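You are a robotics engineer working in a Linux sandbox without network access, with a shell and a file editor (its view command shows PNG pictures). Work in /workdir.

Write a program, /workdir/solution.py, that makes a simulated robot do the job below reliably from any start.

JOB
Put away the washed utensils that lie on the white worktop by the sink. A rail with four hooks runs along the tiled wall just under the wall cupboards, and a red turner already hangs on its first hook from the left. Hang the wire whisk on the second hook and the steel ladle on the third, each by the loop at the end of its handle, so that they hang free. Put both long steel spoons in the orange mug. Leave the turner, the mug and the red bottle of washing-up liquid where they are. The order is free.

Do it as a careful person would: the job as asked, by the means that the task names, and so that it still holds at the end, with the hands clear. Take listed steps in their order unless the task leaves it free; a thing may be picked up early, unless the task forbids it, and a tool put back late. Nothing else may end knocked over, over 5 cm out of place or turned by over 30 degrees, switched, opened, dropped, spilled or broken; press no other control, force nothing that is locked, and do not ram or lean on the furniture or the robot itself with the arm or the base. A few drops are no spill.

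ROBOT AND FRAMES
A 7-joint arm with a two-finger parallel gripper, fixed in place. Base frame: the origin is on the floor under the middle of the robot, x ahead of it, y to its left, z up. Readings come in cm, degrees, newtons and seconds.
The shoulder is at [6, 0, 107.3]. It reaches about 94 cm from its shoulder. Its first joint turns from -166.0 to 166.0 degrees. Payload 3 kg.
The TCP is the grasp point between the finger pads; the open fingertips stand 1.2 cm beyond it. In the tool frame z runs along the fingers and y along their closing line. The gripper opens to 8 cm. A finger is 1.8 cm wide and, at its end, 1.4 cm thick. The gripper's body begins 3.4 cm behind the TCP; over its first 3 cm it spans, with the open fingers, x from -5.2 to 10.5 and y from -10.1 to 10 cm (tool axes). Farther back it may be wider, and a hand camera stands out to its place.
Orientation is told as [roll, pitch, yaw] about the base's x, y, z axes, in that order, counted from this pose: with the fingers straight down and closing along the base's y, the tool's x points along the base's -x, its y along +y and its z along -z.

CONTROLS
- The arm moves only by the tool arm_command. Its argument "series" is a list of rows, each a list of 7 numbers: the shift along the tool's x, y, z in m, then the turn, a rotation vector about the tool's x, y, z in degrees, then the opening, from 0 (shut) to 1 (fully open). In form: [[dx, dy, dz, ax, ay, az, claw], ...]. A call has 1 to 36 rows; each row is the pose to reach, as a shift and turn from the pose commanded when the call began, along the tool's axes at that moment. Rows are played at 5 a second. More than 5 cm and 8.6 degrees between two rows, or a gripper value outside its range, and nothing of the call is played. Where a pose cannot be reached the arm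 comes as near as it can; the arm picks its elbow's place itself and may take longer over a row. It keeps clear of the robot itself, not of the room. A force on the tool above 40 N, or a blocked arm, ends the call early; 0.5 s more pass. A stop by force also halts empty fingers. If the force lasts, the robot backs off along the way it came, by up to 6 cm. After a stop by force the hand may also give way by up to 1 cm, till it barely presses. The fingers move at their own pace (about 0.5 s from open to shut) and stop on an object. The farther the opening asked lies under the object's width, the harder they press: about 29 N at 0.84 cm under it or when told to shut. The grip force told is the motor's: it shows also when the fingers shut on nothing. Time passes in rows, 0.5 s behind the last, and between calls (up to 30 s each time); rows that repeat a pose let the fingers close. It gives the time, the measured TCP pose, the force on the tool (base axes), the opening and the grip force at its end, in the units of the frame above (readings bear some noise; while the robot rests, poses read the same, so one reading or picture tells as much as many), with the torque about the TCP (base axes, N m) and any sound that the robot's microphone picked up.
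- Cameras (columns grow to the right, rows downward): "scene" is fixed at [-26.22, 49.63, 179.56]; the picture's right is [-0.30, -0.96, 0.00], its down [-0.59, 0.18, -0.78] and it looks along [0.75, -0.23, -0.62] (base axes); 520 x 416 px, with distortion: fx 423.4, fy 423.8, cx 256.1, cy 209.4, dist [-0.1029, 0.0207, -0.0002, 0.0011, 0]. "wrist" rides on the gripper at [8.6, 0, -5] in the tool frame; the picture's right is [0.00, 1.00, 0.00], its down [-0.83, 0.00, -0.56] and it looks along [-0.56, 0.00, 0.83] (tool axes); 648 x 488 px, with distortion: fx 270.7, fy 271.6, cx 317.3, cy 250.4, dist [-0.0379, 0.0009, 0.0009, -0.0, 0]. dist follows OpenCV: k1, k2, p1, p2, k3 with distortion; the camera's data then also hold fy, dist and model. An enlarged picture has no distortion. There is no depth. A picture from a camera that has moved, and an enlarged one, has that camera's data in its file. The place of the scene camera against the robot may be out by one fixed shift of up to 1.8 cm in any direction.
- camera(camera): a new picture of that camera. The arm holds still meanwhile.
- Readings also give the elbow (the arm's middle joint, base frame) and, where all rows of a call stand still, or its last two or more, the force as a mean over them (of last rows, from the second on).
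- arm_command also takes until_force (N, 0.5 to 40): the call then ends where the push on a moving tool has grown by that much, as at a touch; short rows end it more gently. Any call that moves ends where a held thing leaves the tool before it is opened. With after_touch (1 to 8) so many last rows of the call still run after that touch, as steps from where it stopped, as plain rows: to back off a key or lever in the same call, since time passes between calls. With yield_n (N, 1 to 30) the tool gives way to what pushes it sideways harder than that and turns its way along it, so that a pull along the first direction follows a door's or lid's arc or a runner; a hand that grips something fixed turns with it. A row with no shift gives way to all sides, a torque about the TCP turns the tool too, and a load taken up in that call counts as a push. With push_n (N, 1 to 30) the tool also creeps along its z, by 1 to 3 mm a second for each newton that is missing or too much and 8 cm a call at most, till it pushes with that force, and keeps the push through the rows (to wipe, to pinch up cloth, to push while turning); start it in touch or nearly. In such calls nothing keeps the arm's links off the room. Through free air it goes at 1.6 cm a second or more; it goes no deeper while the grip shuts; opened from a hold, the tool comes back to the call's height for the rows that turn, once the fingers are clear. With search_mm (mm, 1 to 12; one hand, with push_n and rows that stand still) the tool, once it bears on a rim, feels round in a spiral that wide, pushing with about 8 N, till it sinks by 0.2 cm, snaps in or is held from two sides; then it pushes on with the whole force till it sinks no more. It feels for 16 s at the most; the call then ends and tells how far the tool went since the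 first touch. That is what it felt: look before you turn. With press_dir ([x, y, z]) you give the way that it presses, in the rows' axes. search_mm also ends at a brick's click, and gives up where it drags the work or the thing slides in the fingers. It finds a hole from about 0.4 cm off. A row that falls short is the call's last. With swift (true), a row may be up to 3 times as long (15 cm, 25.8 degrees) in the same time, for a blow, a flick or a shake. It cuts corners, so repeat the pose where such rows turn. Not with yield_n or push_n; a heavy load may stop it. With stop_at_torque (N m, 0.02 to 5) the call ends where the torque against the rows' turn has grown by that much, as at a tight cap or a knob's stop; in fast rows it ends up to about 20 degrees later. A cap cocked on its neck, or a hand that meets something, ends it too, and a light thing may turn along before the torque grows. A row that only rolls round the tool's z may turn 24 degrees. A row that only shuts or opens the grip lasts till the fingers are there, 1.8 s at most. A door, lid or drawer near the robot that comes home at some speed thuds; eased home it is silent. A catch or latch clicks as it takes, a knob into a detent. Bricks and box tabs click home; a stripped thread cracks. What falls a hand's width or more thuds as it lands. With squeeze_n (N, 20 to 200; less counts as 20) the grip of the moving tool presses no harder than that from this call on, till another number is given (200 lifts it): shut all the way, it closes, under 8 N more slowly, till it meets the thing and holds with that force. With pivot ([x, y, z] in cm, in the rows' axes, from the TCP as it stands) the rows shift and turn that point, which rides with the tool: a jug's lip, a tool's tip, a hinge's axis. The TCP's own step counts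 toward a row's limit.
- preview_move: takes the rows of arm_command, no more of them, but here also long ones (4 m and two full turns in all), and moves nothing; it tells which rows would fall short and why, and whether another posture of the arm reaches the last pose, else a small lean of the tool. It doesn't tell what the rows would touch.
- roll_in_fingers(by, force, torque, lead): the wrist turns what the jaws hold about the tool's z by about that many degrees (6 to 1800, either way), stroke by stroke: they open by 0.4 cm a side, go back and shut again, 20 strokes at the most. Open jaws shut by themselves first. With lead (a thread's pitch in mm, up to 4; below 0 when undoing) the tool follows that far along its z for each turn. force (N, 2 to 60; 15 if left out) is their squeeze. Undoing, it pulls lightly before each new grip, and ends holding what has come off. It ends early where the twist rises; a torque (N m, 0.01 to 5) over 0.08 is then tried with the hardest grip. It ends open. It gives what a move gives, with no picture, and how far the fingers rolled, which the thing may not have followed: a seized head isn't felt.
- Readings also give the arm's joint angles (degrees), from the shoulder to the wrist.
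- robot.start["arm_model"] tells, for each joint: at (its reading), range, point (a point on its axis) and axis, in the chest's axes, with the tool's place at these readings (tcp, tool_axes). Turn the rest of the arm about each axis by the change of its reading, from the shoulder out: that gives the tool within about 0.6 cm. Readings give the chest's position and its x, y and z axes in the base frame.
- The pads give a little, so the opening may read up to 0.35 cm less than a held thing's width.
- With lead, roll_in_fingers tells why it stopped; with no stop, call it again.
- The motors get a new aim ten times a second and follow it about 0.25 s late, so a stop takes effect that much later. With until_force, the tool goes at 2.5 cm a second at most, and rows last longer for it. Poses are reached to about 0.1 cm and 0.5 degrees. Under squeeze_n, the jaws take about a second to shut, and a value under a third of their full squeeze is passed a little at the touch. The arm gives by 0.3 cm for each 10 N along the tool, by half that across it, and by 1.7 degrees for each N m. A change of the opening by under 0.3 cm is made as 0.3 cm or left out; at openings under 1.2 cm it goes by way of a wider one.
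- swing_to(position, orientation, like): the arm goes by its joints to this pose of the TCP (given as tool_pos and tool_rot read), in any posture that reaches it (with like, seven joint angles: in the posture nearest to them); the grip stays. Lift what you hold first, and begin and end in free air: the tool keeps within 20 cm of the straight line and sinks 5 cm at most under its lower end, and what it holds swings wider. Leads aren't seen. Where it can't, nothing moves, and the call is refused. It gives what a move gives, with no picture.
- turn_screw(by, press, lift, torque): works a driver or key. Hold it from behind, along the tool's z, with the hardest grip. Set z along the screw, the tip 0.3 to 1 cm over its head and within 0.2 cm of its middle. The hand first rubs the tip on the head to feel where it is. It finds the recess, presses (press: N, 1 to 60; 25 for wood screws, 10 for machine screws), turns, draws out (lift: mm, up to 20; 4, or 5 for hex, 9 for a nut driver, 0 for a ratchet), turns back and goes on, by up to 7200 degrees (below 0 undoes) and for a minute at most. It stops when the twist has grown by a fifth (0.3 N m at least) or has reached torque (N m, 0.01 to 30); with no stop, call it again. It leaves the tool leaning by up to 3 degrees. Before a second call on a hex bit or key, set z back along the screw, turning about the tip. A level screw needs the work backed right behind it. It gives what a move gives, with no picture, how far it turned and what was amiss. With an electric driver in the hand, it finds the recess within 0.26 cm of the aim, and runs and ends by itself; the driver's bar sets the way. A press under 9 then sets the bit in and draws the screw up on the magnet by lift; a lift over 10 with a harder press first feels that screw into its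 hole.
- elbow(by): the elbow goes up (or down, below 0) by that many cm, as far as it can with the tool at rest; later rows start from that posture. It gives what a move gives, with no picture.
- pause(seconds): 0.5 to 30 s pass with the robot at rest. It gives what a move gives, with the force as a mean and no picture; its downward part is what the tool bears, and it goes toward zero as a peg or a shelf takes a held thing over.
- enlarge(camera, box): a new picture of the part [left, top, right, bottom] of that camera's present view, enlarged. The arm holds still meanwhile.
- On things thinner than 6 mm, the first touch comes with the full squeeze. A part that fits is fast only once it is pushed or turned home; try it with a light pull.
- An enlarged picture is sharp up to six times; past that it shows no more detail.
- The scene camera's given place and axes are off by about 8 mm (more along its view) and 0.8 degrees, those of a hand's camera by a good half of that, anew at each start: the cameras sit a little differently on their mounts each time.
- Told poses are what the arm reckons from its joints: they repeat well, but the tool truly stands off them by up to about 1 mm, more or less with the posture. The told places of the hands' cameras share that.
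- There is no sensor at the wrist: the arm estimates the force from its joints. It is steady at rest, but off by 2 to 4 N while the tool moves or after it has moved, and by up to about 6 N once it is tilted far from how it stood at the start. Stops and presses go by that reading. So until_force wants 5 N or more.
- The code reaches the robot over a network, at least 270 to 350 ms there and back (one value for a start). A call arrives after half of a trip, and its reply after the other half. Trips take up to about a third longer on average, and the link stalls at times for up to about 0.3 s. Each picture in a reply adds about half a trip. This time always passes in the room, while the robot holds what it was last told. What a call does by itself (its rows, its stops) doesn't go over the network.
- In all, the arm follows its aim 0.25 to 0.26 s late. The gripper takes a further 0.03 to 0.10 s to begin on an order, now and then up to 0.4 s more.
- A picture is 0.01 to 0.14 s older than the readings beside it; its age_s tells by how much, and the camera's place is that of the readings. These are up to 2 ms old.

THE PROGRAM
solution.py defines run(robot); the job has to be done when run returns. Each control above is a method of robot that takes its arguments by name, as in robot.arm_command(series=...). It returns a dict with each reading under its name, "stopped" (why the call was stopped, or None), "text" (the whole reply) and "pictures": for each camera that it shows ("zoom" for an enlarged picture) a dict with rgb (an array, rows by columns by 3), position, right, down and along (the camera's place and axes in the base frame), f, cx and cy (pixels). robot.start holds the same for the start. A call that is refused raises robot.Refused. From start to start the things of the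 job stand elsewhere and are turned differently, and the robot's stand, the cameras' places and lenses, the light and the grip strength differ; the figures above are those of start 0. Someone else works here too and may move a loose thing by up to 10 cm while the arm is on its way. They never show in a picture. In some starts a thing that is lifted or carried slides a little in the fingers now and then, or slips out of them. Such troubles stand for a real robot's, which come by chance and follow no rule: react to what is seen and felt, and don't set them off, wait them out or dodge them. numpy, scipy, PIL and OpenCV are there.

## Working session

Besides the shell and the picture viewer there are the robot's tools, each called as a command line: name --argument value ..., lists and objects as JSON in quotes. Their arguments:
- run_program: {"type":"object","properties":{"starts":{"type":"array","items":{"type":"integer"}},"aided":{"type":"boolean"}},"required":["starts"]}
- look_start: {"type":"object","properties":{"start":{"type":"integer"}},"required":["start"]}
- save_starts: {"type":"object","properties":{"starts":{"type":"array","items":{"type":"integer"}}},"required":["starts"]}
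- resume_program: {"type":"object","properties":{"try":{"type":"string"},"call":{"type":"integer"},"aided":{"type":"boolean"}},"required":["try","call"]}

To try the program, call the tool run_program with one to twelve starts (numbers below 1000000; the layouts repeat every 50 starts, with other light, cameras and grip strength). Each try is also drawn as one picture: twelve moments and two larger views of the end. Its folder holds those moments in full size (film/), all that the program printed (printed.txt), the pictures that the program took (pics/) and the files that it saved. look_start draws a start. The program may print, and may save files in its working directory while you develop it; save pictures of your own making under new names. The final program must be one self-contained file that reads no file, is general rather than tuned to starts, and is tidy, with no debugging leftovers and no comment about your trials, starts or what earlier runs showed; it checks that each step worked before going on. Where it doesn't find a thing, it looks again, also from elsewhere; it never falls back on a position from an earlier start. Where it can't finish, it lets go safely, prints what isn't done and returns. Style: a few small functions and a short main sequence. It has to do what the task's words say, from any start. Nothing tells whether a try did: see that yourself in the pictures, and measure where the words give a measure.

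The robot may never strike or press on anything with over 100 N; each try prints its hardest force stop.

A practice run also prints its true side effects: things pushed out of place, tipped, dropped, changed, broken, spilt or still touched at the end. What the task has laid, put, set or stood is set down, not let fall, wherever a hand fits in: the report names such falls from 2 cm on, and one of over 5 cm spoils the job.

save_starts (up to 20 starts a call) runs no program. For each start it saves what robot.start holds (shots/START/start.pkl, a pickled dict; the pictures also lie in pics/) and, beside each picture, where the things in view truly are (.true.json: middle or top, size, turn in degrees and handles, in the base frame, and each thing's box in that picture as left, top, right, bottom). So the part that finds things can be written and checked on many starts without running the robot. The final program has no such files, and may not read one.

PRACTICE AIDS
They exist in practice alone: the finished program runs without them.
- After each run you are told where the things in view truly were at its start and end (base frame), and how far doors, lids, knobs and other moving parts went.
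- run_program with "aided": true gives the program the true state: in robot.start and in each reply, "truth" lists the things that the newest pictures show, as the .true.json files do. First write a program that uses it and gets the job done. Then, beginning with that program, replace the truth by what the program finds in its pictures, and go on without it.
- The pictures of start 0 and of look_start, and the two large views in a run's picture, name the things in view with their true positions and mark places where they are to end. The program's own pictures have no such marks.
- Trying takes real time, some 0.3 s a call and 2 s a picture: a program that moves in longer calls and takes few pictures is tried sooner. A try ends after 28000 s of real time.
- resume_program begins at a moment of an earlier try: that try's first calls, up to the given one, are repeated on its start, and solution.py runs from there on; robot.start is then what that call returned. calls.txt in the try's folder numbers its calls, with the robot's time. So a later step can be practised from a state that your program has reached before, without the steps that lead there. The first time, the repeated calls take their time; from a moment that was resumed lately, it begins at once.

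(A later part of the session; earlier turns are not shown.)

```bash
cd /workdir; cat src/a_geometry.py src/b_model.py src/c_arm.py
```

```text
"""Hang the whisk and the ladle on their hooks and stand both long spoons in the mug.

Lengths are in cm, angles in degrees and poses are 4 x 4 matrices.  Once the kitchen has been found in the
pictures, all is reckoned in its frame: x towards the wall, y to the left along it, z up from the floor, with
the origin under the second hook.
"""
import collections
import contextlib
import copy
import itertools

import cv2
import numpy as np
from scipy import ndimage
from scipy.spatial.transform import Rotation

X, Y, Z = np.eye(3)
RANDOM = np.random.default_rng(0)


class Failed(Exception):
    """A step did not work."""


# ---------------------------------------------------------------- geometry

def unit(v):
    return np.asarray(v, float) / np.linalg.norm(v, axis=-1, keepdims=True)


def pose(position=(0, 0, 0), axes=np.eye(3)):
    T = np.eye(4)
    T[:3, :3], T[:3, 3] = axes, position
    return T


def turn(axis, angle):
    return pose(axes=Rotation.from_rotvec(np.asarray(axis, float) * angle, degrees=True).as_matrix())


def nudge(six):
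    """The pose made of a shift and a rotation vector."""
    return pose(six[:3]) @ turn(six[3:], 1)


def as_six(T):
    return np.r_[T[:3, 3], Rotation.from_matrix(T[:3, :3]).as_rotvec(degrees=True)]


def between(A, B):
    """Pose B as seen from pose A."""
    return np.linalg.solve(A, B)


def back(tool, distance):
    return tool @ pose(-distance * Z)


def heading(v):
    return np.degrees(np.arctan2(v[1], v[0]))


def carry(T, points):
    return np.asarray(points, float) @ T[:3, :3].T + T[:3, 3]


def carry_balls(T, balls):
    return np.c_[carry(T, balls[:, :3]), balls[:, 3]]


def ball_row(first, last, count):
    """Balls (x, y, z, radius) evenly spaced from one to another."""
    return np.linspace(first, last, count)


def glide(A, B, step, swivel):
    """Poses after A up to B, at most so many cm and degrees apart."""
    six = as_six(between(A, B))
    count = int(max(np.linalg.norm(six[:3]) / step, np.linalg.norm(six[3:]) / swivel)) + 1
    return [A @ nudge(six * (k + 1) / count) for k in range(count)]


# ---------------------------------------------------------------- the arm and the kitchen as bodies

LINKS = [(0, 0, 0), (0, 0, -90), (0, 31.6, 90), (8.25, 0, 90), (-8.25, 38.4, -90), (0, 0, 90), (8.8, 0, 90)]
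SENSE, ZERO = np.array([1, 1, 1, -1, 1, -1, 1]), np.array([0, 0, 0, 0, 0, 180, 180])
LOWEST, HIGHEST = np.array([-160, -95, -160, 33, -160, -29, -206]), np.array([160, 95, 160, 169, 160, 157, 116])
SHOULDER, WRIST_TO_TCP = np.array([6, 0, 107.3]), 20.7
FINGERS_DOWN = np.diag([-1.0, 1, -1])
ARM_BALLS = {2: [(0, 0, -18, 6.2), (0, 0, -10, 6.2), (4, 2, -4, 6.2), (8.25, 5, 0, 6)],
             3: [(0, 0, 5, 6), (-4, 4, 1, 6.2), (-8.25, 10, 0, 6.2)],
             4: [(0, 0, -22, 6), (0, 4, -18, 5), (0, 8, -13, 3.8), (0, 9, -8, 3.8), (0, 8.3, 0, 5.2), (0, 4, 0, 5.4)],
             5: [(0, 0, 0.8, 5.2), (8.8, 4.3, 0, 5.3), (8.8, -1.5, 0, 4.8)]}
HAND_BALLS = np.vstack([ball_row((0, -8.3, z, 2.1), (0, 8.3, z, 2.1), 9) for z in (-5.2, -8.2)]
                       + [[(0, 0, -13.5, 5), (0, 7.5, -12, 2.8), (0, -7.5, -12, 2.8), (-3.8, 0, -6.4, 2.9),
                           (5.5, 0, -8, 1.4), (9.4, 0, -6.2, 2.4)]])
STAND_BALLS = np.vstack([ball_row((4, 0, 80, 11), (6, 0, 107, 10), 4), ball_row((-16, 17, 76, 5.5), (-16, 17, 150, 5.5), 14),
                         ball_row((-13, 10, 155, 9), (-13, 26, 155, 9), 3)])

WORKTOP = 91.0
FRONT, RIGHT_END, WALL = -56.2, -92.3, 5.5
SINK = (-46.7, 3.3, -6.8, 46.2)
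FURNITURE = np.array([                                 # boxes: lowest corner, highest corner
    [(FRONT, -300, 0), (99, 300, WORKTOP)],
    [(FRONT - 4, -300, 0), (99, 300, 86)],             # handles of the floor units
    [(WALL, -300, 0), (99, 300, 300)],
    [(-27.8, -300, 151.5), (99, 300, 300)],            # wall cupboards
    [(-32.5, -300, 155), (99, 300, 300)],              # their handles
    [(1.2, -30, 146), (99, 20, 150)],                  # rail
    [(-22.5, 18, 110), (3, 23, 128.5)],                # tap
    [(-5, 10, 91), (3, 26, 112)],
    [(-22, 32, 91), (99, 300, 128)],                   # second tap and soap
    [(-60, 50, 91), (99, 300, 135)],                   # things beyond the sink
    [(-1.5, 8.3, 119), (2, 11.7, 144)],                # turner
    [(-2, 6, 110), (2, 14, 120)],
    [(-7, -42.5, 91), (2, -33, 114)],                  # bottle
    [(-25.2, -67.5, 91), (99, -44.2, 117)],            # waste dryer
    [(-28.5, -60.5, 110), (-24, -51, 116)],            # the handle of its lid
    [(-25, -91, 91), (99, -69.5, 132.5)],              # water purifier
    [(-39, -91, 116), (99, -69.5, 132.5)],
    [(-37.5, -88.5, 91), (99, -71.5, 93.3)],           # its tray
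    [(-60, -300, 0), (99, -93, 104)],                  # things on the next table
    [(-30, -300, 0), (99, -91, 150)]])


def link_poses(base, joints):
    """For n postures, the poses of the seven links and of the tool: n x 8 x 4 x 4."""
    angles = np.radians(np.atleast_2d(joints) * SENSE + ZERO)
    T, poses = base @ pose(SHOULDER), []
    for (length, offset, twist), c, s in zip(LINKS, np.cos(angles.T), np.sin(angles.T)):
        ct, st = np.cos(np.radians(twist)), np.sin(np.radians(twist))
        step = np.tile([[0, 0, 0, length], [0, 0, -st, -st * offset], [0, 0, ct, ct * offset], [0, 0, 0, 1]], (len(c), 1, 1))
        step[:, :3, :2] = np.array([[c, -s], [s * ct, c * ct], [s * st, c * st]]).transpose(2, 0, 1)
        T = T @ step
        poses.append(T)
    return np.stack(poses + [T @ pose(WRIST_TO_TCP * Z)], 1)


def solve_joints(base, goal, seeds, rounds=40):
    """The postures near the seeds that bring the tool to the goal, and which of them do."""
    joints = np.array(np.atleast_2d(seeds), float)
    for _ in range(rounds):
        links = link_poses(base, joints)
        tool = links[:, 7]
        miss = np.c_[(goal[:3, 3] - tool[:, :3, 3]) / 30,
                     Rotation.from_matrix(goal[:3, :3] @ tool[:, :3, :3].transpose(0, 2, 1)).as_rotvec()]
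        there = np.abs(miss).max(1) < 0.002
        if there.all():
            break
        axes = links[:, :7, :3, 2] * SENSE[:, None]
        J = np.concatenate([np.cross(axes, tool[:, None, :3, 3] - links[:, :7, :3, 3]) / 30, axes], 2)
        J[((joints <= LOWEST) | (joints >= HIGHEST)) & (RANDOM.random(joints.shape) < 0.7)] = 0
        step = (J @ np.linalg.solve(J.transpose(0, 2, 1) @ J + 0.001 * np.eye(6), miss[..., None]))[..., 0]
        step *= 0.5 / np.maximum(np.abs(step).max(1, keepdims=True), 0.5)
        joints = np.clip(joints + np.degrees(step), LOWEST, HIGHEST)
    return joints, there


def placed(poses, balls):
    """Balls that ride on each of n poses: n x balls x 4."""
    balls = np.asarray(balls, float)
    centres = balls[:, :3] @ poses[:, :3, :3].transpose(0, 2, 1) + poses[:, None, :3, 3]
    return np.concatenate([centres, np.broadcast_to(balls[:, 3:], centres.shape[:2] + (1,))], 2)


def gap_to_boxes(balls, boxes):
    x, y, z = (np.maximum(boxes[:, 0, k] - balls[..., k, None], balls[..., k, None] - boxes[:, 1, k]) for k in range(3))
    distance = np.sqrt(sum(np.maximum(outside, 0) ** 2 for outside in (x, y, z))) + np.minimum(np.maximum(np.maximum(x, y), z), 0)
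    return (distance.min(-1) - balls[..., 3]).min(-1, initial=99)


def gap_to_balls(balls, others):
    a, b = balls[..., :3], others[..., :3].swapaxes(-1, -2)
    distance = np.sqrt(np.abs((a ** 2).sum(-1, keepdims=True) + (b ** 2).sum(-2, keepdims=True) - 2 * a @ b))
    return ((distance - others[..., None, :, 3]).min(-1, initial=99) - balls[..., 3]).min(-1, initial=99)


def finger_balls(opening):
    return np.array([(x, side * (opening / 2 + y), z, r) for side in (-1, 1)
                     for x, y, z, r in ((0.3, 0.7, 0.5, 0.7), (-0.3, 0.7, 0.5, 0.7), (0, 0.7, -0.5, 0.9), (0, 1.7, -2.2, 1.2))])


# ---------------------------------------------------------------- moving

NO_BALLS = np.zeros((0, 4))
MOST_ELBOW_LEAN = 0.55                                 # the sine of it; farther out the robot picks postures of its own
OVER_THINGS = WORKTOP + 9                              # between places the hand keeps above all that lies about
SAFE = np.array([(FRONT + 12, -70, 0), (0, SINK[2] - 20, 118)])    # what slips in this box falls a short way, onto the worktop


def connect(ends, free):
    """A chain of postures between two, by two random trees that grow together; empty if they don't."""
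    trees = [[[end]] for end in ends]
    for attempt in range(1500):
        sample = ends[0] + RANDOM.random() * (ends[1] - ends[0]) + RANDOM.normal(0, min(8 + attempt / 3, 60), 7)
        sample, reached = np.clip(sample, LOWEST, HIGHEST), []
        for tree in trees:
            branch = min(tree, key=lambda way: np.linalg.norm(way[-1] - sample))
            nearer = branch[-1] + 20 * unit(sample - branch[-1] + 1e-9)
            if free(branch[-1], sample):
                tree.append(branch + [sample])
                reached.append(tree[-1])
            elif free(branch[-1], nearer):
                tree.append(branch + [nearer])
        if len(reached) == 2:
            return reached[0] + reached[1][-2::-1]
    return []


def shortened(way, free):
    """The chain of postures, with its corners left out or pulled in as far as there is room."""
    for _ in range(30 * len(way)):
        k = RANDOM.integers(1, len(way) - 1)
        corner = way[k] + RANDOM.random(7) ** 2 * ((way[k - 1] + way[k + 1]) / 2 - way[k])
        if len(way) > 3 and free(way[k - 1], way[k + 1]):
            del way[k]
        elif free(way[k - 1], corner, way[k + 1]):
            way[k] = corner
    return way


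class Arm:
    """The robot, with what is known of the room round it."""

    def __init__(self, robot):
        self.robot = robot
        self.base = np.eye(4)                          # the robot's place in the kitchen
        self.mount = np.eye(4)                         # the hand camera's true place, seen from its told one
        self.clutter = {}                              # balls round each loose thing, by name
        self.holding, self.held = None, np.eye(4)      # the name of the held thing and its pose in the tool's frame
        self.load = NO_BALLS                           # balls round it, in the same frame
        self.refused = []                              # postures that the robot would not go to
        self.reading = robot.start
        self.told = self.measured()                    # the pose last commanded, in the robot's frame
        self.opening = min(8.0, self.width)

    def measured(self):
        axes = Rotation.from_euler("xyz", self.reading["tool_rot"], degrees=True).as_matrix() @ FINGERS_DOWN
        return pose(self.reading["tool_pos"], axes)

    tool = property(lambda self: self.base @ self.measured())
    aim = property(lambda self: self.base @ self.told)
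    joints = property(lambda self: np.array(self.reading["joint angles"], float))
    width = property(lambda self: self.reading["gripper_width"])

    @contextlib.contextmanager
    def allowing(self, name):
        """For a while, let the hand come to the named thing."""
        balls = self.clutter.pop(name)
        try:
            yield
        finally:
            self.clutter[name] = balls

    @contextlib.contextmanager
    def leaving_by(self, *poses):
        """Should a step fail meanwhile, first take the tool away through these poses."""
        try:
            yield
        except Failed:
            self.move(*poses, step=1)
            raise

    def emptied(self):
        """A twin for planning that leaves the load out."""
        twin = copy.copy(self)
        twin.load = NO_BALLS
        return twin

    def tool_for(self, place):
        """The tool's pose that puts the held thing in this one."""
        return place @ np.linalg.inv(self.held)

    def gap(self, balls, boxes=FURNITURE):
        """For n sets of balls, the room that each leaves."""
        around = np.vstack([carry_balls(self.base, STAND_BALLS[4:]), *self.clutter.values()])
        return np.minimum(gap_to_boxes(balls, boxes), gap_to_balls(balls, around))

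    def hand_room(self, tools, opening=None):
        """For n poses of the tool, the room round the hand and its load.  Only the fingers may touch the worktop."""
        fingers = np.vstack([finger_balls(self.opening if opening is None else opening), self.load])
        return np.minimum(self.gap(placed(tools, HAND_BALLS)), self.gap(placed(tools, fingers), FURNITURE[2:]) + 0.3)

    def room(self, joints, opening=None, above=0):
        """For n postures, the room round the arm, its hand and its load; the last two also keep above a height."""
        links = link_poses(self.base, joints)
        limbs = {k: placed(links[:, k], balls) for k, balls in ARM_BALLS.items()}
        hand, load = placed(links[:, 7], np.vstack([HAND_BALLS, finger_balls(self.opening)])), placed(links[:, 7], self.load)
        trunk = np.concatenate([limbs[2], placed(np.tile(self.base, (len(links), 1, 1)), STAND_BALLS[:4])], 1)
        return np.min([self.hand_room(links[:, 7], opening), self.gap(np.concatenate([*limbs.values()], 1)) - 1,
                       gap_to_balls(np.concatenate([limbs[5], hand], 1), trunk) - 1,
                       gap_to_balls(load, np.concatenate([trunk, limbs[3], limbs[4]], 1)),
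                       np.concatenate([hand, load], 1).dot([0, 0, 1, -1]).min(1) - above,
                       60 * (MOST_ELBOW_LEAN - np.abs(links[:, 3, 2, 2])),
                       *[np.abs(joints - posture).max(1) / 4 - 2 for posture in self.refused]], 0)

    def ranked(self, tools, costs, opening=None):
        """The numbers of those poses that are free and within reach, the cheapest and most comfortable first."""
        tools = np.array(tools)
        wrist = tools[:, :3, 3] - WRIST_TO_TCP * tools[:, :3, 2] - carry(self.base, SHOULDER)
        reach = np.hypot((wrist * tools[:, :3, 2]).sum(1), np.linalg.norm(np.cross(wrist, tools[:, :3, 2]), axis=1) - LINKS[6][0])
        room = self.hand_room(tools, opening)
        costs = costs + 2 * np.exp(-np.maximum(room, 0)) + np.exp((np.abs(reach - 47) - 23) / 2)
        return [k for k in np.argsort(costs) if room[k] > 0.4 and 20 < reach[k] < 70.8]

    def plan(self, ways, opening, away=0):
        """Of the ways, which come best first, an early one that the arm follows with ease: its number and first posture.

        At the end of a way the hand lets go and draws back by 'away'."""
        options, empty = [], self.emptied()
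        for number, way in enumerate(ways):
            if options and len(options) > 4 * (min(options)[0] - 1):
                break
            poses = [T for A, B in zip(way, way[1:]) for T in glide(A, B, 3, 10)]
            retreat = glide(way[-1], back(way[-1], away), 3, 10)
            if min(self.hand_room(np.array([way[0], *poses]), opening).min(), empty.hand_room(np.array(retreat), opening).min()) > 0.3:
                starts = self.postures(way[0])
                paths = self.follow(starts[self.room(starts, opening) > 0.3][:12], poses + retreat)
                rooms = np.array([min(self.room(path[:-len(retreat)], opening).min(), empty.room(path, opening).min()) for path in paths])
                costs = [self.strain(path).max() + np.abs(path[0] - self.joints).mean() / 100 for path in paths] + np.exp(-rooms)
                if (rooms > 0.3).any():
                    best = np.argmin(costs + 99 * (rooms <= 0.3))
                    options.append((costs[best] + len(options) / 10, number, paths[best][0]))
        if not options:
            raise Failed("the arm can't get there")
        return min(options)[1:]

    def postures(self, goal, count=60):
        """Postures that put the tool at the goal, the handiest first."""
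        seeds = RANDOM.uniform(LOWEST, HIGHEST, (count, 7))
        reach = carry(np.linalg.inv(self.base), goal[:3, 3]) - SHOULDER
        seeds[:, :3] = RANDOM.normal((np.degrees(np.arctan2(reach[1], reach[0])), 10, 0), (35, 30, 45), (count, 3))
        seeds[0] = self.joints
        joints, there = solve_joints(self.base, goal, np.clip(seeds, LOWEST, HIGHEST))
        joints = joints[there]
        return joints[np.argsort(self.strain(joints) + np.abs(joints - self.joints).mean(1) / 100)]

    def strain(self, joints):
        """How near postures are to the joints' limits, to a straight wrist and to a dropped elbow."""
        slack = np.minimum(joints - LOWEST, HIGHEST - joints)
        elbow = link_poses(self.base, joints)[:, 3, 2, 3]
        return np.exp(-slack / 8).sum(1) + np.exp(-(joints[:, 5] / 12) ** 2) / 2 + (140 - elbow) / 25

    def follow(self, starts, poses):
        """The postures that the arm passes through along the poses, from each of the starts from which it can."""
        paths = starts[:, None]
        for goal in poses:
            joints, there = solve_joints(self.base, goal, paths[:, -1], 12)
            paths = np.hstack([paths, joints[:, None]])[there & (np.abs(joints - paths[:, -1]).max(1) < 30)]
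        return paths

    def go_along(self, joints, poses):
        """How many of the poses the arm gets through with ease from this posture, and its posture there."""
        for count, goal in enumerate(poses):
            paths = self.follow(joints[None], [goal])
            if (not len(paths) or np.minimum(paths[0, 1] - LOWEST, HIGHEST - paths[0, 1]).min() < 2
                    or self.room(paths[0, 1:], above=OVER_THINGS)[0] < min(2, self.room(paths[0, :1])[0] - 0.1)):
                return count, joints
            joints = paths[0, 1]
        return len(poses), joints

    def route(self, goal, stray):
        """Postures on a free way from the present one to the goal, if one is found.  A load may stray so far from where it is safe."""
        ends = np.array([self.joints, goal])
        at_ends = self.room(ends, above=OVER_THINGS)
        middle = lambda joints: placed(link_poses(self.base, joints)[:, 7], self.load)[..., :3].mean(1) if len(self.load) else SAFE
        bounds = np.vstack([SAFE, middle(ends)])

        def free(*corners):
            line = np.vstack([np.linspace(a, b, int(np.abs(b - a).max() / 2) + 2) for a, b in zip(corners, corners[1:])])
            from_ends = np.abs(line[:, None] - ends).max(2)
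            return ((np.abs(middle(line) - (bounds.min(0) + bounds.max(0)) / 2) < np.ptp(bounds, axis=0) / 2 + stray).all()
                    and (self.room(line, above=OVER_THINGS) > np.minimum(3, (at_ends - 0.3 + from_ends / 12).min(1))).all())

        return list(ends) if free(*ends) else shortened(connect(ends, free), free)

    def swing(self, start, goal):
        """Go straight in the joints, in steps that are the shorter the less room there is; tells whether the arm did."""
        line = np.linspace(start, goal, 9)
        tools = link_poses(np.eye(4), line)[:, 7]
        places = tools[:, :3, 3]
        bulge = np.linalg.norm(places - np.linspace(places[0], places[-1], 9), axis=1).max()
        if np.abs(goal - start).max() > max(22, 4 * self.room(line).min()) or bulge > 6 or places[:, 2].min() < places[[0, -1], 2].min() - 2:
            return self.swing(start, line[4]) and self.swing(line[4], goal)
        with contextlib.suppress(self.robot.Refused):
            angles = Rotation.from_matrix(tools[-1, :3, :3] @ FINGERS_DOWN).as_euler("xyz", degrees=True)
            self.reading = self.robot.swing_to(position=places[-1].tolist(), orientation=angles.tolist(), like=goal.tolist())
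            self.arrived(tools[-1])
            if np.abs(self.joints - goal)[3:].max() < 8:
                return True
        note("refused", start, goal, self.joints)
        self.refused.append(goal)
        return False

    def arrived(self, told, may_stop=False):
        off = as_six(between(told, self.measured()))
        short = np.linalg.norm(off[:3]) > 0.8 or np.linalg.norm(off[3:]) > 4
        self.told = self.measured() if self.reading["stopped"] or short else told
        if (self.reading["stopped"] or short) and not may_stop:
            raise Failed(f"the arm stopped: {self.reading['stopped'] or 'short of its aim'}")

    def travel(self, goal):
        for stray in (2, 6, 12, 99, 99):
            way = self.route(goal, stray)
            if way and all(self.swing(start, end) for start, end in zip(way, way[1:])):
                return
        raise Failed("the arm finds no way there")

    def move(self, *poses, step=4.0, swivel=8.0, openings=(), **options):
        """Take the tool through the poses in straight lines, then the fingers through the openings."""
        rows = [(T, self.opening) for A, B in zip((self.aim, *poses), poses) for T in glide(A, B, step, swivel)]
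        rows += [(poses[-1] if poses else self.aim, opening) for opening in openings]
        self.opening = rows[-1][1]
        for k in range(0, len(rows), 36):
            series = [[*(as_six(between(self.aim, T)) / (100, 100, 100, 1, 1, 1)), opening / 8] for T, opening in rows[k:k + 36]]
            self.reading = self.robot.arm_command(series=np.array(series).tolist(), **options)
            self.arrived(between(self.base, rows[k:k + 36][-1][0]), may_stop=bool(options))
            if self.reading["stopped"]:
                break

    def approach(self, goal):
        """Go near things, slowly enough to stop gently at one that is not where it seems."""
        self.move(goal, step=0.5, until_force=14)
        if self.reading["stopped"]:
            raise Failed("the hand met something on its way")

    def release(self, openings, distance):
        """Open the fingers step by step and draw the hand straight back."""
        self.move(openings=openings)
        self.holding, self.load = None, NO_BALLS
        self.move(back(self.aim, distance), step=1.5)

    def look(self, points=None, margin=1.0):
        """A picture from the hand camera, enlarged round the points if any are given."""
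        if points is None:
            return View(self, self.robot.camera(camera="wrist")["pictures"]["wrist"])
        start = self.robot.start["pictures"]["wrist"]
        size = np.array(start["rgb"].shape[1::-1])
        seen = carry(np.linalg.inv(self.tool @ self.lens), np.atleast_2d(points))
        pixels = start["f"] * seen[:, :2] / seen[:, 2:] + (start["cx"], start["cy"])
        half = np.ptp(pixels, axis=0) / 2 + margin * start["f"] / seen[:, 2].min()
        half = size * np.clip((half / size).max(), 1 / 12, 0.499)
        middle = np.clip((pixels.max(0) + pixels.min(0)) / 2, half, size - half)
        box = np.r_[middle - half, middle + half].round().astype(int).tolist()
        return View(self, self.robot.enlarge(camera="wrist", box=box)["pictures"]["zoom"])

    @property
    def lens(self):
        """The hand camera's pose in the tool's frame."""
        start = self.robot.start
        axes = Rotation.from_euler("xyz", start["tool_rot"], degrees=True).as_matrix() @ FINGERS_DOWN
        return between(pose(start["tool_pos"], axes), camera_pose(start["pictures"]["wrist"])) @ self.mount

    def face(self, target, eyes, rolls=range(0, 360, 30)):
        """Go with the empty hand where its camera looks at the target from the first of the eyes that it can get to, and open it."""
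        for eye in eyes:
            along = unit(np.subtract(target, eye))
            right = unit(np.cross(along, Z + 0.01 * X))
            upright = pose(eye, np.c_[right, np.cross(along, right), along])
            joints = np.vstack([self.postures(upright @ turn(Z, roll) @ turn(X, -12) @ np.linalg.inv(self.lens), 8) for roll in rolls])
            joints = joints[self.room(joints, 8, OVER_THINGS) > 2]
            if len(joints):
                break
        else:
            raise Failed("no free place to look from")
        self.travel(joints[np.argmin(self.strain(joints) + np.abs(joints - self.joints).mean(1) / 25)])
        if self.opening < 8:
            self.move(openings=(8, 8))
```

```bash
cd /workdir; cat src/d_view.py src/e_kitchen.py
```

```text
# ---------------------------------------------------------------- seeing

def camera_pose(picture):
    axes = np.column_stack([picture[k] for k in ("right", "down", "along")])
    return pose(picture["position"], Rotation.from_matrix(axes).as_matrix())


class View:
    """A picture from the hand camera, without distortion and with the hand itself masked out."""

    def __init__(self, arm, picture):
        self.arm, self.told, self.tool, self.cache = arm, camera_pose(picture), arm.measured(), {}
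        self.riding = False
        self.focal = np.array([picture["f"], picture.get("fy", picture["f"])])
        self.centre = np.array([picture["cx"], picture["cy"]])
        self.rgb = np.ascontiguousarray(picture["rgb"])
        if "dist" in picture:
            K = np.r_[np.c_[np.diag(self.focal), self.centre], [Z]]
            self.rgb = cv2.undistort(self.rgb, K, np.array(picture["dist"], float))
        self.dark = np.median(self.rgb) < 25
        if self.dark:                                  # it is mostly grain then, so four pixels are made one
            self.rgb = 8 * cv2.resize(self.rgb.astype(np.float32), None, fx=0.5, fy=0.5, interpolation=cv2.INTER_AREA)
            self.focal, self.centre = self.focal / 2, self.centre / 2 - 0.25
        self.shade = np.log(self.rgb.mean(2, dtype=np.float32) + 12)
        self.mask = np.ones(self.shade.shape, np.uint8)
        self.hide(carry_balls(arm.tool, ball_row((2.5, -9, -4.4, 1.15), (2.5, 9, -4.4, 1.15), 37)))
        self.with_fingers = self.mask
        self.hide(carry_balls(arm.tool, finger_balls(arm.width)))

    @property
    def pose(self):
        return (np.linalg.inv(self.tool) if self.riding else self.arm.base) @ self.told @ self.arm.mount

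    def in_hand(self):
        """The same view in the tool's frame, for the fingers and what they hold."""
        twin = copy.copy(self)
        twin.riding, twin.mask, twin.cache = True, self.with_fingers, {}
        return twin

    def in_colour(self):
        """The same view with orange for dark."""
        twin, logs = copy.copy(self), np.log(self.rgb.astype(np.float32) + 12)
        twin.shade, twin.cache = (logs[..., 2] - logs[..., 0]) / 2, {}
        return twin

    def hide(self, balls):
        """Leave out what these balls cover."""
        self.mask, self.cache = self.mask.copy(), {}
        for pixel, depth, radius in zip(*self.project(balls[:, :3]), balls[:, 3]):
            if depth > 1:
                cv2.circle(self.mask, tuple(pixel.astype(int)), int((radius + 0.5) * self.focal[0] / depth), 0, -1)

    def project(self, points):
        """Pixels and depths of points."""
        seen = carry(np.linalg.inv(self.pose), points)
        return self.focal * seen[..., :2] / np.maximum(seen[..., 2:], 0.01) + self.centre, seen[..., 2]

    def sample(self, image, points):
        """What an image that goes with this view holds at a 2-D array of points; 0 out of view."""
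        pixels = np.clip(self.project(points)[0], -9, 9999).astype(np.float32)
        return cv2.remap(image, pixels, None, cv2.INTER_LINEAR)

    def shows(self, points):
        """The share of the points that are in view."""
        return self.sample(self.mask, np.reshape(points, (1, -1, 3))).mean()

    def slopes(self, blur):
        """The gradient of the brightness less its soft part, which shadows make, measured against the contrast nearby."""
        if blur not in self.cache:
            sharp = self.shade - ndimage.gaussian_filter(self.shade, 2.5 * blur)
            slope = np.dstack([ndimage.gaussian_filter(sharp, blur, order) for order in ((0, 1), (1, 0))]) * blur * 1.5
            nearby = np.sqrt(ndimage.gaussian_filter((slope ** 2).sum(2), 3 * blur))
            self.cache[blur] = slope * (self.mask / (nearby + 0.012))[..., None]
        return self.cache[blur]

    def flat_slopes(self, grid):
        """The direction of the brightness's gradient on a level grid."""
        slope = np.dstack([ndimage.gaussian_filter(self.sample(self.shade, grid), 0.8, order) for order in ((1, 0), (0, 1))])
        return slope * cv2.erode(self.sample(self.mask, grid), np.ones((5, 5)))[..., None] / (np.linalg.norm(slope, axis=2, keepdims=True) + 0.025)

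    def edge_fit(self, outline, poses, blur, flipped, slack):
        """How well each point of an outline lies on an edge, give or take so many blurs, for each of n poses: n x points.

        A row of an outline is a point on a rod's axis, the rod's direction, its radius, whose sign picks the side,
        and the face of a flat part that it borders, for the sides change places when that is seen from behind.
        The thing should be darker than its ground; the reverse counts by the factor 'flipped'."""
        seen = (np.linalg.inv(self.pose) @ poses).astype(np.float32)
        axes, outline = seen[:, :3, :3].transpose(0, 2, 1), outline.astype(np.float32)
        points = outline[:, :3] @ axes + seen[:, None, :3, 3]
        across = np.cross(outline[:, 3:6] @ axes, points)
        across /= np.linalg.norm(across, axis=2, keepdims=True) + 1e-6
        across[(outline[:, 7:] @ axes * points).sum(2) > 0] *= -1
        points += across * outline[:, 6:7]
        pixels = self.focal * points[..., :2] / np.maximum(points[..., 2:], 0.01) + self.centre
        outward = across[..., :2] * np.sign(outline[:, 6:7]) / (np.linalg.norm(across[..., :2], axis=2, keepdims=True) + 1e-6)
        pixels, best = np.clip(pixels, -999, 9999).astype(np.float32), -9
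        for k in np.linspace(-slack, slack, 2 * int(np.ceil(slack / 2)) + 1).tolist():
            slope = cv2.remap(self.slopes(blur), pixels + k * blur * outward, None, cv2.INTER_LINEAR)
            rise = slope[..., 0] * outward[..., 0] + slope[..., 1] * outward[..., 1]
            skew = np.abs(slope[..., 0] * outward[..., 1] - slope[..., 1] * outward[..., 0])
            best = np.maximum(best, (np.maximum(rise, -flipped * rise) - skew) * (1 - (k / (slack + 2)) ** 2))
        return best


def edge(*corners, spacing=0.4):
    """The outline of an edge through the corners, with the darker side on its right as seen from above."""
    return rod(*[(*corner, 1e-4) for corner in corners], spacing=spacing, sides=(1,))


def rod(*corners, spacing=0.4, sides=(1, -1), face=(0, 0, 0)):
    """The outline of a round rod through the corners (x, y, z, radius)."""
    corners = np.array(corners, float)
    run = np.r_[0, np.cumsum(np.linalg.norm(np.diff(corners[:, :3], axis=0), axis=1))]
    knots = np.linspace(0, run[-1], int(run[-1] / spacing) + 2)
    line = np.column_stack([np.interp(knots, run, column) for column in corners.T])
    middle, direction = (line[1:] + line[:-1]) / 2, unit(np.diff(line[:, :3], axis=0))
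    return np.vstack([np.c_[middle[:, :3], direction, side * middle[:, 3], np.tile(face, (len(middle), 1))] for side in sides])


def moved(T, outline):
    return np.c_[carry(T, outline[:, :3]), outline[:, 3:6] @ T[:3, :3].T, outline[:, 6], outline[:, 7:] @ T[:3, :3].T]


def arc(radius_x, radius_y, first=360, last=0, count=17):
    angles = np.radians(np.linspace(first, last, count))
    return np.c_[radius_x * np.cos(angles), radius_y * np.sin(angles), np.zeros(count)]


def match(views, outline, poses, blur, flipped=0.5, slack=0):
    return np.mean([view.edge_fit(outline, poses, blur, flipped, slack).mean(1) for view in views], 0)


def likeliest(found):
    """Of pairs of a pose and a score, that with the highest score."""
    return max(found, key=lambda one: one[1])


def nudges(sixes):
    poses = np.tile(np.eye(4), (len(sixes), 1, 1))
    poses[:, :3, 3], poses[:, :3, :3] = sixes[:, :3], Rotation.from_rotvec(sixes[:, 3:], degrees=True).as_matrix()
    return poses


def fit(views, outline, start, spread, blur=1.1, flipped=0.5, tries=4, toll=0.002):
    """The pose near the start at which an outline matches best, and how well.

    It is sought within a spread along and about the start's axes; to go that far along one costs the toll."""
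    spread, found = np.asarray(spread, float), []
    pixels = [views[0].project(carry(start @ T, outline[::5, :3]))[0] for T in nudges(RANDOM.normal(0, spread, (20, 6)))]
    widest = np.clip(2 * np.median(np.linalg.norm(np.std(pixels, 0), axis=1)) / blur, 2, 16)
    for attempt in range(tries):
        mean, scatter = RANDOM.normal(0, 0.5 * (attempt > 0), 6), np.eye(6)
        for slack in [*np.geomspace(widest, 2, int(np.log2(widest)))[attempt % 2:], 0]:
            for _ in range(6):
                draws = np.vstack([mean, RANDOM.multivariate_normal(mean, scatter, 120)])
                scores = match(views, outline, start @ nudges(draws * spread), blur, flipped, slack) - (draws ** 2 * toll).sum(1)
                elite = draws[np.argsort(-scores)[:15]]
                scatter = 0.15 * scatter + (elite - mean).T @ (elite - mean) / len(elite)
                mean = elite.mean(0)
            scatter = 4 * scatter + 0.002 * np.eye(6)
        found.append((start @ nudge(elite[0] * spread), scores.max()))
    return likeliest(found)


def flat_grid(corners, height, cell):
    xs, ys = (np.arange(low, high, cell) for low, high in zip(*corners))
    return np.stack(np.meshgrid(xs, ys, [height], indexing="ij"), -1)[:, :, 0]


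def search(slopes, grid, outline, yaws, count):
    """The likeliest poses of a flat outline, given the slopes of the brightness on a level grid."""
    cell = grid[1, 0, 0] - grid[0, 0, 0]
    reach = int(np.linalg.norm(outline[:, :2], axis=1).max() / cell + np.abs(outline[:, 6]).max() / cell) + 2
    best, best_yaw = np.zeros(grid.shape[:2]), np.zeros(grid.shape[:2])
    for yaw in yaws:
        turned = moved(turn(Z, yaw), outline)
        outward = np.cross(Z, turned[:, 3:6])
        cells = ((turned[:, :3] + outward * outline[:, 6:7]) / cell).round().astype(int) + reach
        stencil = np.zeros((2 * reach + 1, 2 * reach + 1, 3), np.float32)
        stencil[cells[:, 0], cells[:, 1]] = outward * np.sign(outline[:, 6:7])
        scores = sum(cv2.filter2D(slopes[..., k], -1, stencil[..., k], borderType=cv2.BORDER_CONSTANT) for k in (0, 1))
        scores /= np.count_nonzero(stencil.any(2))
        best_yaw[scores > best] = yaw
        best = np.maximum(best, scores)
    found = []
    for _ in range(count):
        j, i = cv2.minMaxLoc(best)[3]
        found.append(pose(grid[i, j]) @ turn(Z, best_yaw[i, j]))
        cv2.circle(best, (j, i), 8, 0, -1)
    return found


# ---------------------------------------------------------------- the camera's seat and the kitchen's place

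PAD = np.array([(0.865, 4.15, 0.92), (0.865, 4.92, 0.92), (0.865, 4.94, -0.6), (0.865, 4.83, -0.6), (-0.865, 4.83, -0.6), (-0.865, 4, -0.6)])
PADS_OUTLINE = np.vstack([edge(*PAD, spacing=0.06), edge(*PAD[::-1] * (1, -1, 1), spacing=0.06)])
KITCHEN_OUTLINE = np.vstack([
    edge((FRONT, 60, WORKTOP), (FRONT, RIGHT_END, WORKTOP), (-26, RIGHT_END, WORKTOP), spacing=2),
    edge(*[(SINK[i], SINK[j], WORKTOP + 0.1) for i, j in ((1, 2), (0, 2), (0, 3), (1, 3))], spacing=1.5),
    edge((-24.2, -67, WORKTOP), (-24.2, -45, WORKTOP), spacing=1.5),
    edge((-37, -86, WORKTOP), (-37, -74, WORKTOP), spacing=1.5)])


def calibrate(arm, views):
    """Find how the hand camera truly sits, from where it sees the pads of the open fingers."""
    along = pose(axes=arm.lens[:3, :3])
    pads, _ = fit([view.in_hand() for view in views], moved(np.linalg.inv(along), PADS_OUTLINE), along, (0.35, 0.35, 0.5, 0, 0, 0.6), flipped=0)
    arm.mount = arm.mount @ between(arm.lens, along @ between(pads, arm.lens))


def find_kitchen(view):
    """The likeliest poses of the kitchen in the robot's frame, by the edges of the worktop and of the sink."""
    grid = flat_grid(((-20, -130), (130, 130)), WORKTOP, 1)
    middle = pose((-45, -20, WORKTOP))
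    guesses = search(view.flat_slopes(grid), grid, moved(np.linalg.inv(middle), KITCHEN_OUTLINE), np.arange(-60, 150, 1.5), 6)
    return [refine_kitchen([view], guess @ np.linalg.inv(middle)) for guess in guesses]


def refine_kitchen(views, guess):
    middle = pose((-45, -20, 0))
    outline = moved(np.linalg.inv(middle), KITCHEN_OUTLINE)
    return fit(views, outline, guess @ middle, (0.8, 0.8, 0, 0, 0, 0.8), flipped=0, tries=1)[0] @ np.linalg.inv(middle)
```

```bash
cd /workdir; cat src/f_things.py src/g_survey.py
```

```text
# ---------------------------------------------------------------- the things

class Kind:
    """A kind of thing.  Its origin is at the end of its handle, and its x axis points out of that end."""

    def __init__(self, outline, balls, rests, width=0.0, shown=None, play=None):
        self.outline, self.balls = np.vstack(outline), np.vstack(balls)
        self.rests = [pose((WORKTOP + height) * Z) @ turn(Y, pitch) @ turn(X, roll) for height, pitch, roll in rests]  # the usual one first
        self.width, self.opening = width, width + 1.8  # where it is gripped
        self.shown, self.play = shown, play            # the outline that shows in the hand, and the slips that it can tell


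def strip(*corners, spacing=0.4, rim=1e-4):
    """The outline of a flat strip, given the corners of its left edge with x growing."""
    left = np.array([(x, y - rim, z, rim) for x, y, z in corners])
    return np.vstack([rod(*side, spacing=spacing, sides=(1,), face=Z) for side in (left, left[::-1] * (1, -1, 1, 1))])


WHISK = Kind([rod((-11.3, 0, 0, 1.03), (-1, 0, 0, 1.03)), edge((-0.8, 0.9, 0), (-0.8, -0.9, 0), spacing=0.15),
              rod((-26.3, 0, 0, 2.35), (-24, 0, 0, 2.75), (-22, 0, 0, 2.55), (-20, 0, 0, 2.1), (-16, 0, 0, 1.15), (-12, 0, 0, 0.6), spacing=0.6)],
             [ball_row((-3, 0, 0, 1.1), (-16, 0, 0, 1.1), 8), ball_row((-19, 0, 0, 2), (-25, 0, 0, 3.2), 4)],
             [(0.98, 4.1, 0)], width=2.08, shown=rod((-5, 0, 0, 1.04), (-1.1, 0, 0, 1.04), spacing=0.1), play=(0, 0.15, 0, 0, 0, 0.4))
WHISK_LOOP = np.vstack([rod((-0.6, 0, -0.43, 0.1), *np.c_[carry(turn(X, 90), arc(0.5, 0.5, -90, 90, 9)), np.full(9, 0.1)], (-0.6, 0, 0.43, 0.1), spacing=0.06),
                        rod((-6, 0, 0, 1.04), (-1.1, 0, 0, 1.04), spacing=0.12)])
DOME = np.array([(-0.98, 1, 0.17), (-0.88, 0.92, 0.17), (-0.78, 0.77, 0.17), (-0.61, 0.48, 0.17), (-0.545, 0.25, 0.17)])
WHISK_END = np.vstack([edge(*DOME, spacing=0.04), edge(*DOME[::-1] * (1, -1, 1), spacing=0.04)])
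LADLE_STRIP = [(-17.4, 0.53, 0.9), (-16, 0.55, 0.87), (-15, 0.565, 0.87), (-13, 0.6, 0.87), (-11, 0.645, 0.87), (-9.3, 0.688, 0.87)]
LADLE_ROLLED = np.array([(1.6, -4.3, 30), (1.55, -1.3, 54), (1.2, 5, 84), (1.3, 11.6, 115), (1.3, 16.8, 150)])
LADLE_BOWL = np.array([-26, 0, 5.3])
LADLE = Kind([strip((-22, 0.5, 1.1), *LADLE_STRIP, (-5, 0.83, 0.87), (-2.4, 0.96, 0.87), (0.3, 1.02, 0.87), rim=0.1),
              moved(pose((-25.3, 0, 5.5)) @ turn(Y, 86), rod(*np.c_[arc(4, 4, count=33), np.full(33, 0.05)], spacing=0.5, sides=(1,), face=Z)),
              rod((-27.8, 0, 5.2, 3.7), (-25.5, 0, 5.5, 4.1), spacing=0.3)],
             [ball_row((-3, 0, 0.9, 1), (-24, 0, 1.2, 1), 12), carry_balls(pose((-27, 0, 5.3)) @ turn(Y, 82), np.c_[arc(2.3, 2.3, count=7), np.full(7, 2.3)])],
             [(1.6, -5.3, 0), (1, 19, 180), *LADLE_ROLLED, *LADLE_ROLLED * (1, 1, -1)],
             width=1.14, shown=strip(*LADLE_STRIP, spacing=0.1), play=(0, 0.2, 0.4, 0, 7, 0.7))
BOWL = 18.35                                           # from the end of a spoon's handle to the middle of its bowl
SPOON_HANDLE = strip((-15.8, 0.29, 0), (0, 0.46, 0), spacing=0.5)
SPOON = Kind([SPOON_HANDLE, moved(pose(-BOWL * X), edge(*arc(2.58, 1.98, 345, 15), spacing=0.3)), edge((0, 0.46, 0), (0, -0.46, 0), spacing=0.15)],
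             [ball_row((-0.4, 0, 0, 0.5), (-15.4, 0, 0, 0.5), 16), np.c_[arc(1.8, 1.2, count=9) - BOWL * X, np.full(9, 0.8)]],
             [(0.3, 1.2, 0)], width=0.82, play=(0.5, 0.2, 0, 0, 0, 0.8),
             shown=np.vstack([SPOON_HANDLE, edge((0, 0.46, 0), (0, -0.46, 0), spacing=0.06)]))
MUG_HANDLE = np.array([(4.2, 0, -1.5, 0.55), (6.4, 0, -1.5, 0.55), (7.3, 0, -2.6, 0.55), (7.2, 0, -5, 0.55), (6, 0, -6.6, 0.55), (4.2, 0, -7, 0.55)])
MUG = Kind([rod(*np.c_[arc(3.88, 3.88, count=49), np.full(49, 0.18)], spacing=0.2), rod((0, 0, -8, 3.9), (0, 0, -0.5, 4)), rod(*MUG_HANDLE, spacing=0.25)],
           [np.c_[arc(3.3, 3.3, count=13) - (0, 0, z), np.full(13, 1)] for z in (0.8, 2.8, 4.8, 6.8)] + [MUG_HANDLE + (0, 0, 0, 0.4)],
           [(9.3, 0, 0)])
SINK_BOX = [(SINK[0], SINK[2], 0), (SINK[1], SINK[3], 99)]
SINK_RIM = np.vstack([ball_row((SINK[0] + 0.5, SINK[2] + 0.5, WORKTOP, 0.5), (*corner, WORKTOP, 0.5), 50)
                      for corner in ((SINK[1], SINK[2] + 0.5), (SINK[0] + 0.5, SINK[3]))])
WORK_AREA = ((FRONT - 12, RIGHT_END - 6), (WALL - 1, 0))


def suited(view, kind):
    """The view that best shows a thing: the mug by its colour, the ladle without the sink's rim, which is much like its handle."""
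    if kind is LADLE:
        view = copy.copy(view)
        view.hide(SINK_RIM)
    return view.in_colour() if kind is MUG else view


def on_worktop(points, margin):
    balls = np.c_[points, np.full(len(points), margin)]
    return points[:, 0].min() > FRONT + margin and points[:, 1].min() > RIGHT_END + margin and gap_to_boxes(balls, np.array([SINK_BOX])) > 0


def may_lie(kind, place):
    """Whether the worktop bears a thing in this pose, with nothing in its way."""
    balls = carry_balls(place, kind.balls)
    return on_worktop(np.average(balls[:, :3], 0, balls[:, 3])[None], -1.5) and gap_to_boxes(balls, FURNITURE[2:]) > -2


def level(place):
    """The frame on the floor under a thing, with its heading."""
    return pose(place[:3, 3] * (1, 1, 0)) @ turn(Z, heading(place[:3, 0]))


def roll_of(place):
    """By how much a thing is rolled about its handle."""
    return np.degrees(np.arctan2(place[2, 1], place[2, 2]))


def settle(view, kind, guess, spread=1.0, tries=4):
    """The pose near the guess in which a thing lies on the worktop, and how well it matches there."""
    middle = level(guess) @ pose(kind.outline[:, :3].mean(0) * (1, 1, 0) + WORKTOP * Z)
    found, score = fit([view], moved(between(middle, guess), kind.outline), middle, np.multiply((0.8, 0.4, 0, 0, 0, 2.5), spread), tries=tries)
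    return found @ between(middle, guess), score


def likeness(views, kind, place):
    """How well a thing in this pose agrees with the views; the weakest quarter of its outline counts most."""
    outline = kind.outline
    shown = sum(view.sample(view.mask, carry(place, outline[None, :, :3]))[0].astype(float) for view in views)
    scores = sum(view.edge_fit(outline, place[None], 1.1, 0.5, 1)[0] for view in views) / np.maximum(shown, 1)
    left = outline[:, 1] + outline[:, 3] * outline[:, 6] > 0
    quarters = 2 * left + (outline[:, 0] > np.median(outline[:, 0]))
    return (scores.mean() + min(scores[quarters == k].mean() for k in range(4))) / 2


def bare_grid(height):
    """A level grid at a height over the worktop, and which of its cells are clear of its edges and of the furniture."""
    grid = flat_grid(WORK_AREA, WORKTOP, 0.35)
    bare = gap_to_boxes(np.dstack([grid, np.ones(grid.shape[:2])])[:, :, None], np.r_[FURNITURE[2:], [SINK_BOX]]) > 0
    return grid + height * Z, bare & (np.abs(grid[..., 0] - FRONT) > 1) & (grid[..., 1] > RIGHT_END + 1)


def sightings(views, kind):
    """Poses in which a thing of this kind may lie on the worktop, each with how well it matches."""
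    grid, bare = bare_grid(np.median(carry(kind.rests[0], kind.outline[:, :3])[:, 2]) - WORKTOP)
    for view in views:
        for guess in search(view.flat_slopes(grid) * bare[..., None], grid, kind.outline, range(0, 360, 3), 3):
            place = settle(view, kind, level(guess) @ kind.rests[0], 0.6, 1)[0]
            yield place, likeness(views, kind, place)


def dark_patches(views):
    """The three darkest patches of the size of the ladle's bowl: the points under them, and how dark they are."""
    grid, bare = bare_grid(4.3)
    shown = np.array([view.sample(view.mask, grid) * bare * (grid[..., 0] > FRONT) for view in views])
    shades = [ndimage.gaussian_filter(view.sample(view.shade, grid), 0.7) for view in views]
    dark = np.clip([2 * cv2.morphologyEx(shade, cv2.MORPH_BLACKHAT, np.ones((33, 33))) - 0.6 for shade in shades], 0, 1)
    patches = ndimage.gaussian_filter((shown * dark).sum(0) / np.maximum(shown.sum(0), 1), 6)
    for _ in range(3):
        _, darkness, _, (j, i) = cv2.minMaxLoc(patches)
        cv2.circle(patches, (j, i), 16, 0, -1)
        yield grid[i, j] * (1, 1, 0), darkness


def ladle_sightings(views):
    """The ladle may have rolled on its bowl, so that is sought first, and then the handle all round it."""
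    around = np.array([[turn(Z, yaw) @ pose(-carry(rest, LADLE_BOWL) * (1, 1, 0)) @ rest for yaw in np.arange(0, 360, 1.5)] for rest in LADLE.rests])
    for patch, darkness in dark_patches(views):
        poses = pose(patch) @ around
        scores = np.array([match(views, LADLE.outline, row, 1.1, slack=4) for row in poses])
        for k, view in itertools.product(np.argsort(-scores.max(1))[:4], views):
            place = settle(view, LADLE, poses[k, scores[k].argmax()], 0.6, 1)[0]
            astray = np.linalg.norm((carry(place, LADLE_BOWL) - patch)[:2])
            yield place, (scores[k].max() + likeness(views, LADLE, place)) / 2 - 0.03 * astray ** 2 + 0.4 * (darkness - 0.5)


def spot(views, kind):
    """The pose in which a thing of this kind most likely lies on the worktop, and how well it matches."""
    views = [suited(view, kind) for view in views]
    found = ladle_sightings(views) if kind is LADLE else sightings(views, kind)
    return likeliest((place, score * may_lie(kind, place)) for place, score in found)


# ---------------------------------------------------------------- taking stock

KINDS = {"mug": MUG, "ladle": LADLE, "first spoon": SPOON, "second spoon": SPOON, "whisk": WHISK}
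JOB = ["whisk", "ladle", "first spoon", "second spoon"]
SURVEYS = [[(-22, -16, -12, 3), (-38, -24, -12, 3), (-38, -48, -12, 3), (-44, -68, -8, 3)],       # spots, and how far aside to look from
           [(-16, -12, -20, -8), (-18, -32, -16, 8), (-42, -18, 0, -8), (-42, -42, 0, 10), (-42, -62, -14, 12)]]


def get_bearings(arm):
    """Find the kitchen, turning the hand on the spot until one pose of it matches far better than any other."""
    views, guesses = [], []
    for swivel in (0, -70, -70, 210):
        if swivel:
            by_the_mast = gap_to_balls(carry_balls(arm.tool, HAND_BALLS), STAND_BALLS) < 1
            arm.swing(arm.joints, np.clip(arm.joints + (-15 * by_the_mast, 0, 0, 0, 0, 0, swivel), LOWEST, HIGHEST))
        views.append(arm.look())
        calibrate(arm, views)
        guesses += find_kitchen(views[-1])
        scores = len(views) * match(views, KITCHEN_OUTLINE, np.array(guesses), 1.1, 0, 2)
        kitchen = guesses[scores.argmax()]
        rivals = [score for guess, score in zip(guesses, scores) if np.linalg.norm(guess - kitchen) > 8]
        note("kitchen", scores.max(), max([0.3, *rivals]), as_six(kitchen))
        if scores.max() > max([0.3, *rivals]) + 0.2:
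            break
    if scores.max() < 0.5:
        raise Failed("the worktop is not in view")
    arm.base = np.linalg.inv(kitchen)


def look_down(arm, spot, height, aside=0 * X):
    """Go where the camera looks down at a spot on the worktop, from as nearly above it as the arm can."""
    spot = np.r_[spot[:2], WORKTOP]
    home = unit(np.r_[(carry(arm.base, SHOULDER) - spot)[:2], 0])
    arm.face(spot, [spot + aside + back * home + (height - back / 4) * Z for back in range(0, 40, 5)])


def look_again(arm, views, name):
    """The pose of a thing that does not show clearly in the views, from a close look at the three likeliest; None if it is in none."""
    kind, tried = KINDS[name], []
    views = [suited(view, kind) for view in views]
    found = [*sightings(views, kind), *(ladle_sightings(views) if kind is LADLE else ())]
    for guess, score in sorted(found, key=lambda one: -one[1]):
        middle = carry(guess, kind.balls[:, :3].mean(0))
        if score > 0.2 and may_lie(kind, guess) and len(tried) < 3 and all(np.linalg.norm(middle - other) > 4 for other in tried):
            tried.append(middle)
            note("again", name, score, guess[:2, 3], heading(guess[:3, 0]))
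            with contextlib.suppress(Failed):
                look_down(arm, middle, 30)
                return look_closely(arm, name, guess, least=0.65)
    return None


def survey(arm, stowed, stations):
    """Look over the whole worktop, and give the poses of what lies there."""
    views = []
    for station in stations:
        look_down(arm, station, 42, (*station[2:], 0))
        views.append(arm.look())
    calibrate(arm, views)
    arm.base = np.linalg.inv(refine_kitchen(views, np.eye(4))) @ arm.base
    places, due = {}, [name for name in JOB if name not in stowed]
    for least, names in ((0.25, ["mug"]), (0.6, due), (0.4, due), (0.55, [name for name in stowed if KINDS[name] is SPOON])):
        for name in [name for name in KINDS if name in names and name not in places]:      # the clearest first, lest one be taken for another
            kind = KINDS[name]
            place, score = spot(views, kind)
            note("spot", name, score, place[:2, 3], heading(place[:3, 0]))
            if score > least:
                places[name], arm.clutter[name] = place, carry_balls(place, kind.balls)
                for view in views:
                    view.hide(arm.clutter[name])
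    found = {name: look_again(arm, views, name) for name in due if name not in places}
    return places | {name: place for name, place in found.items() if place is not None}
```

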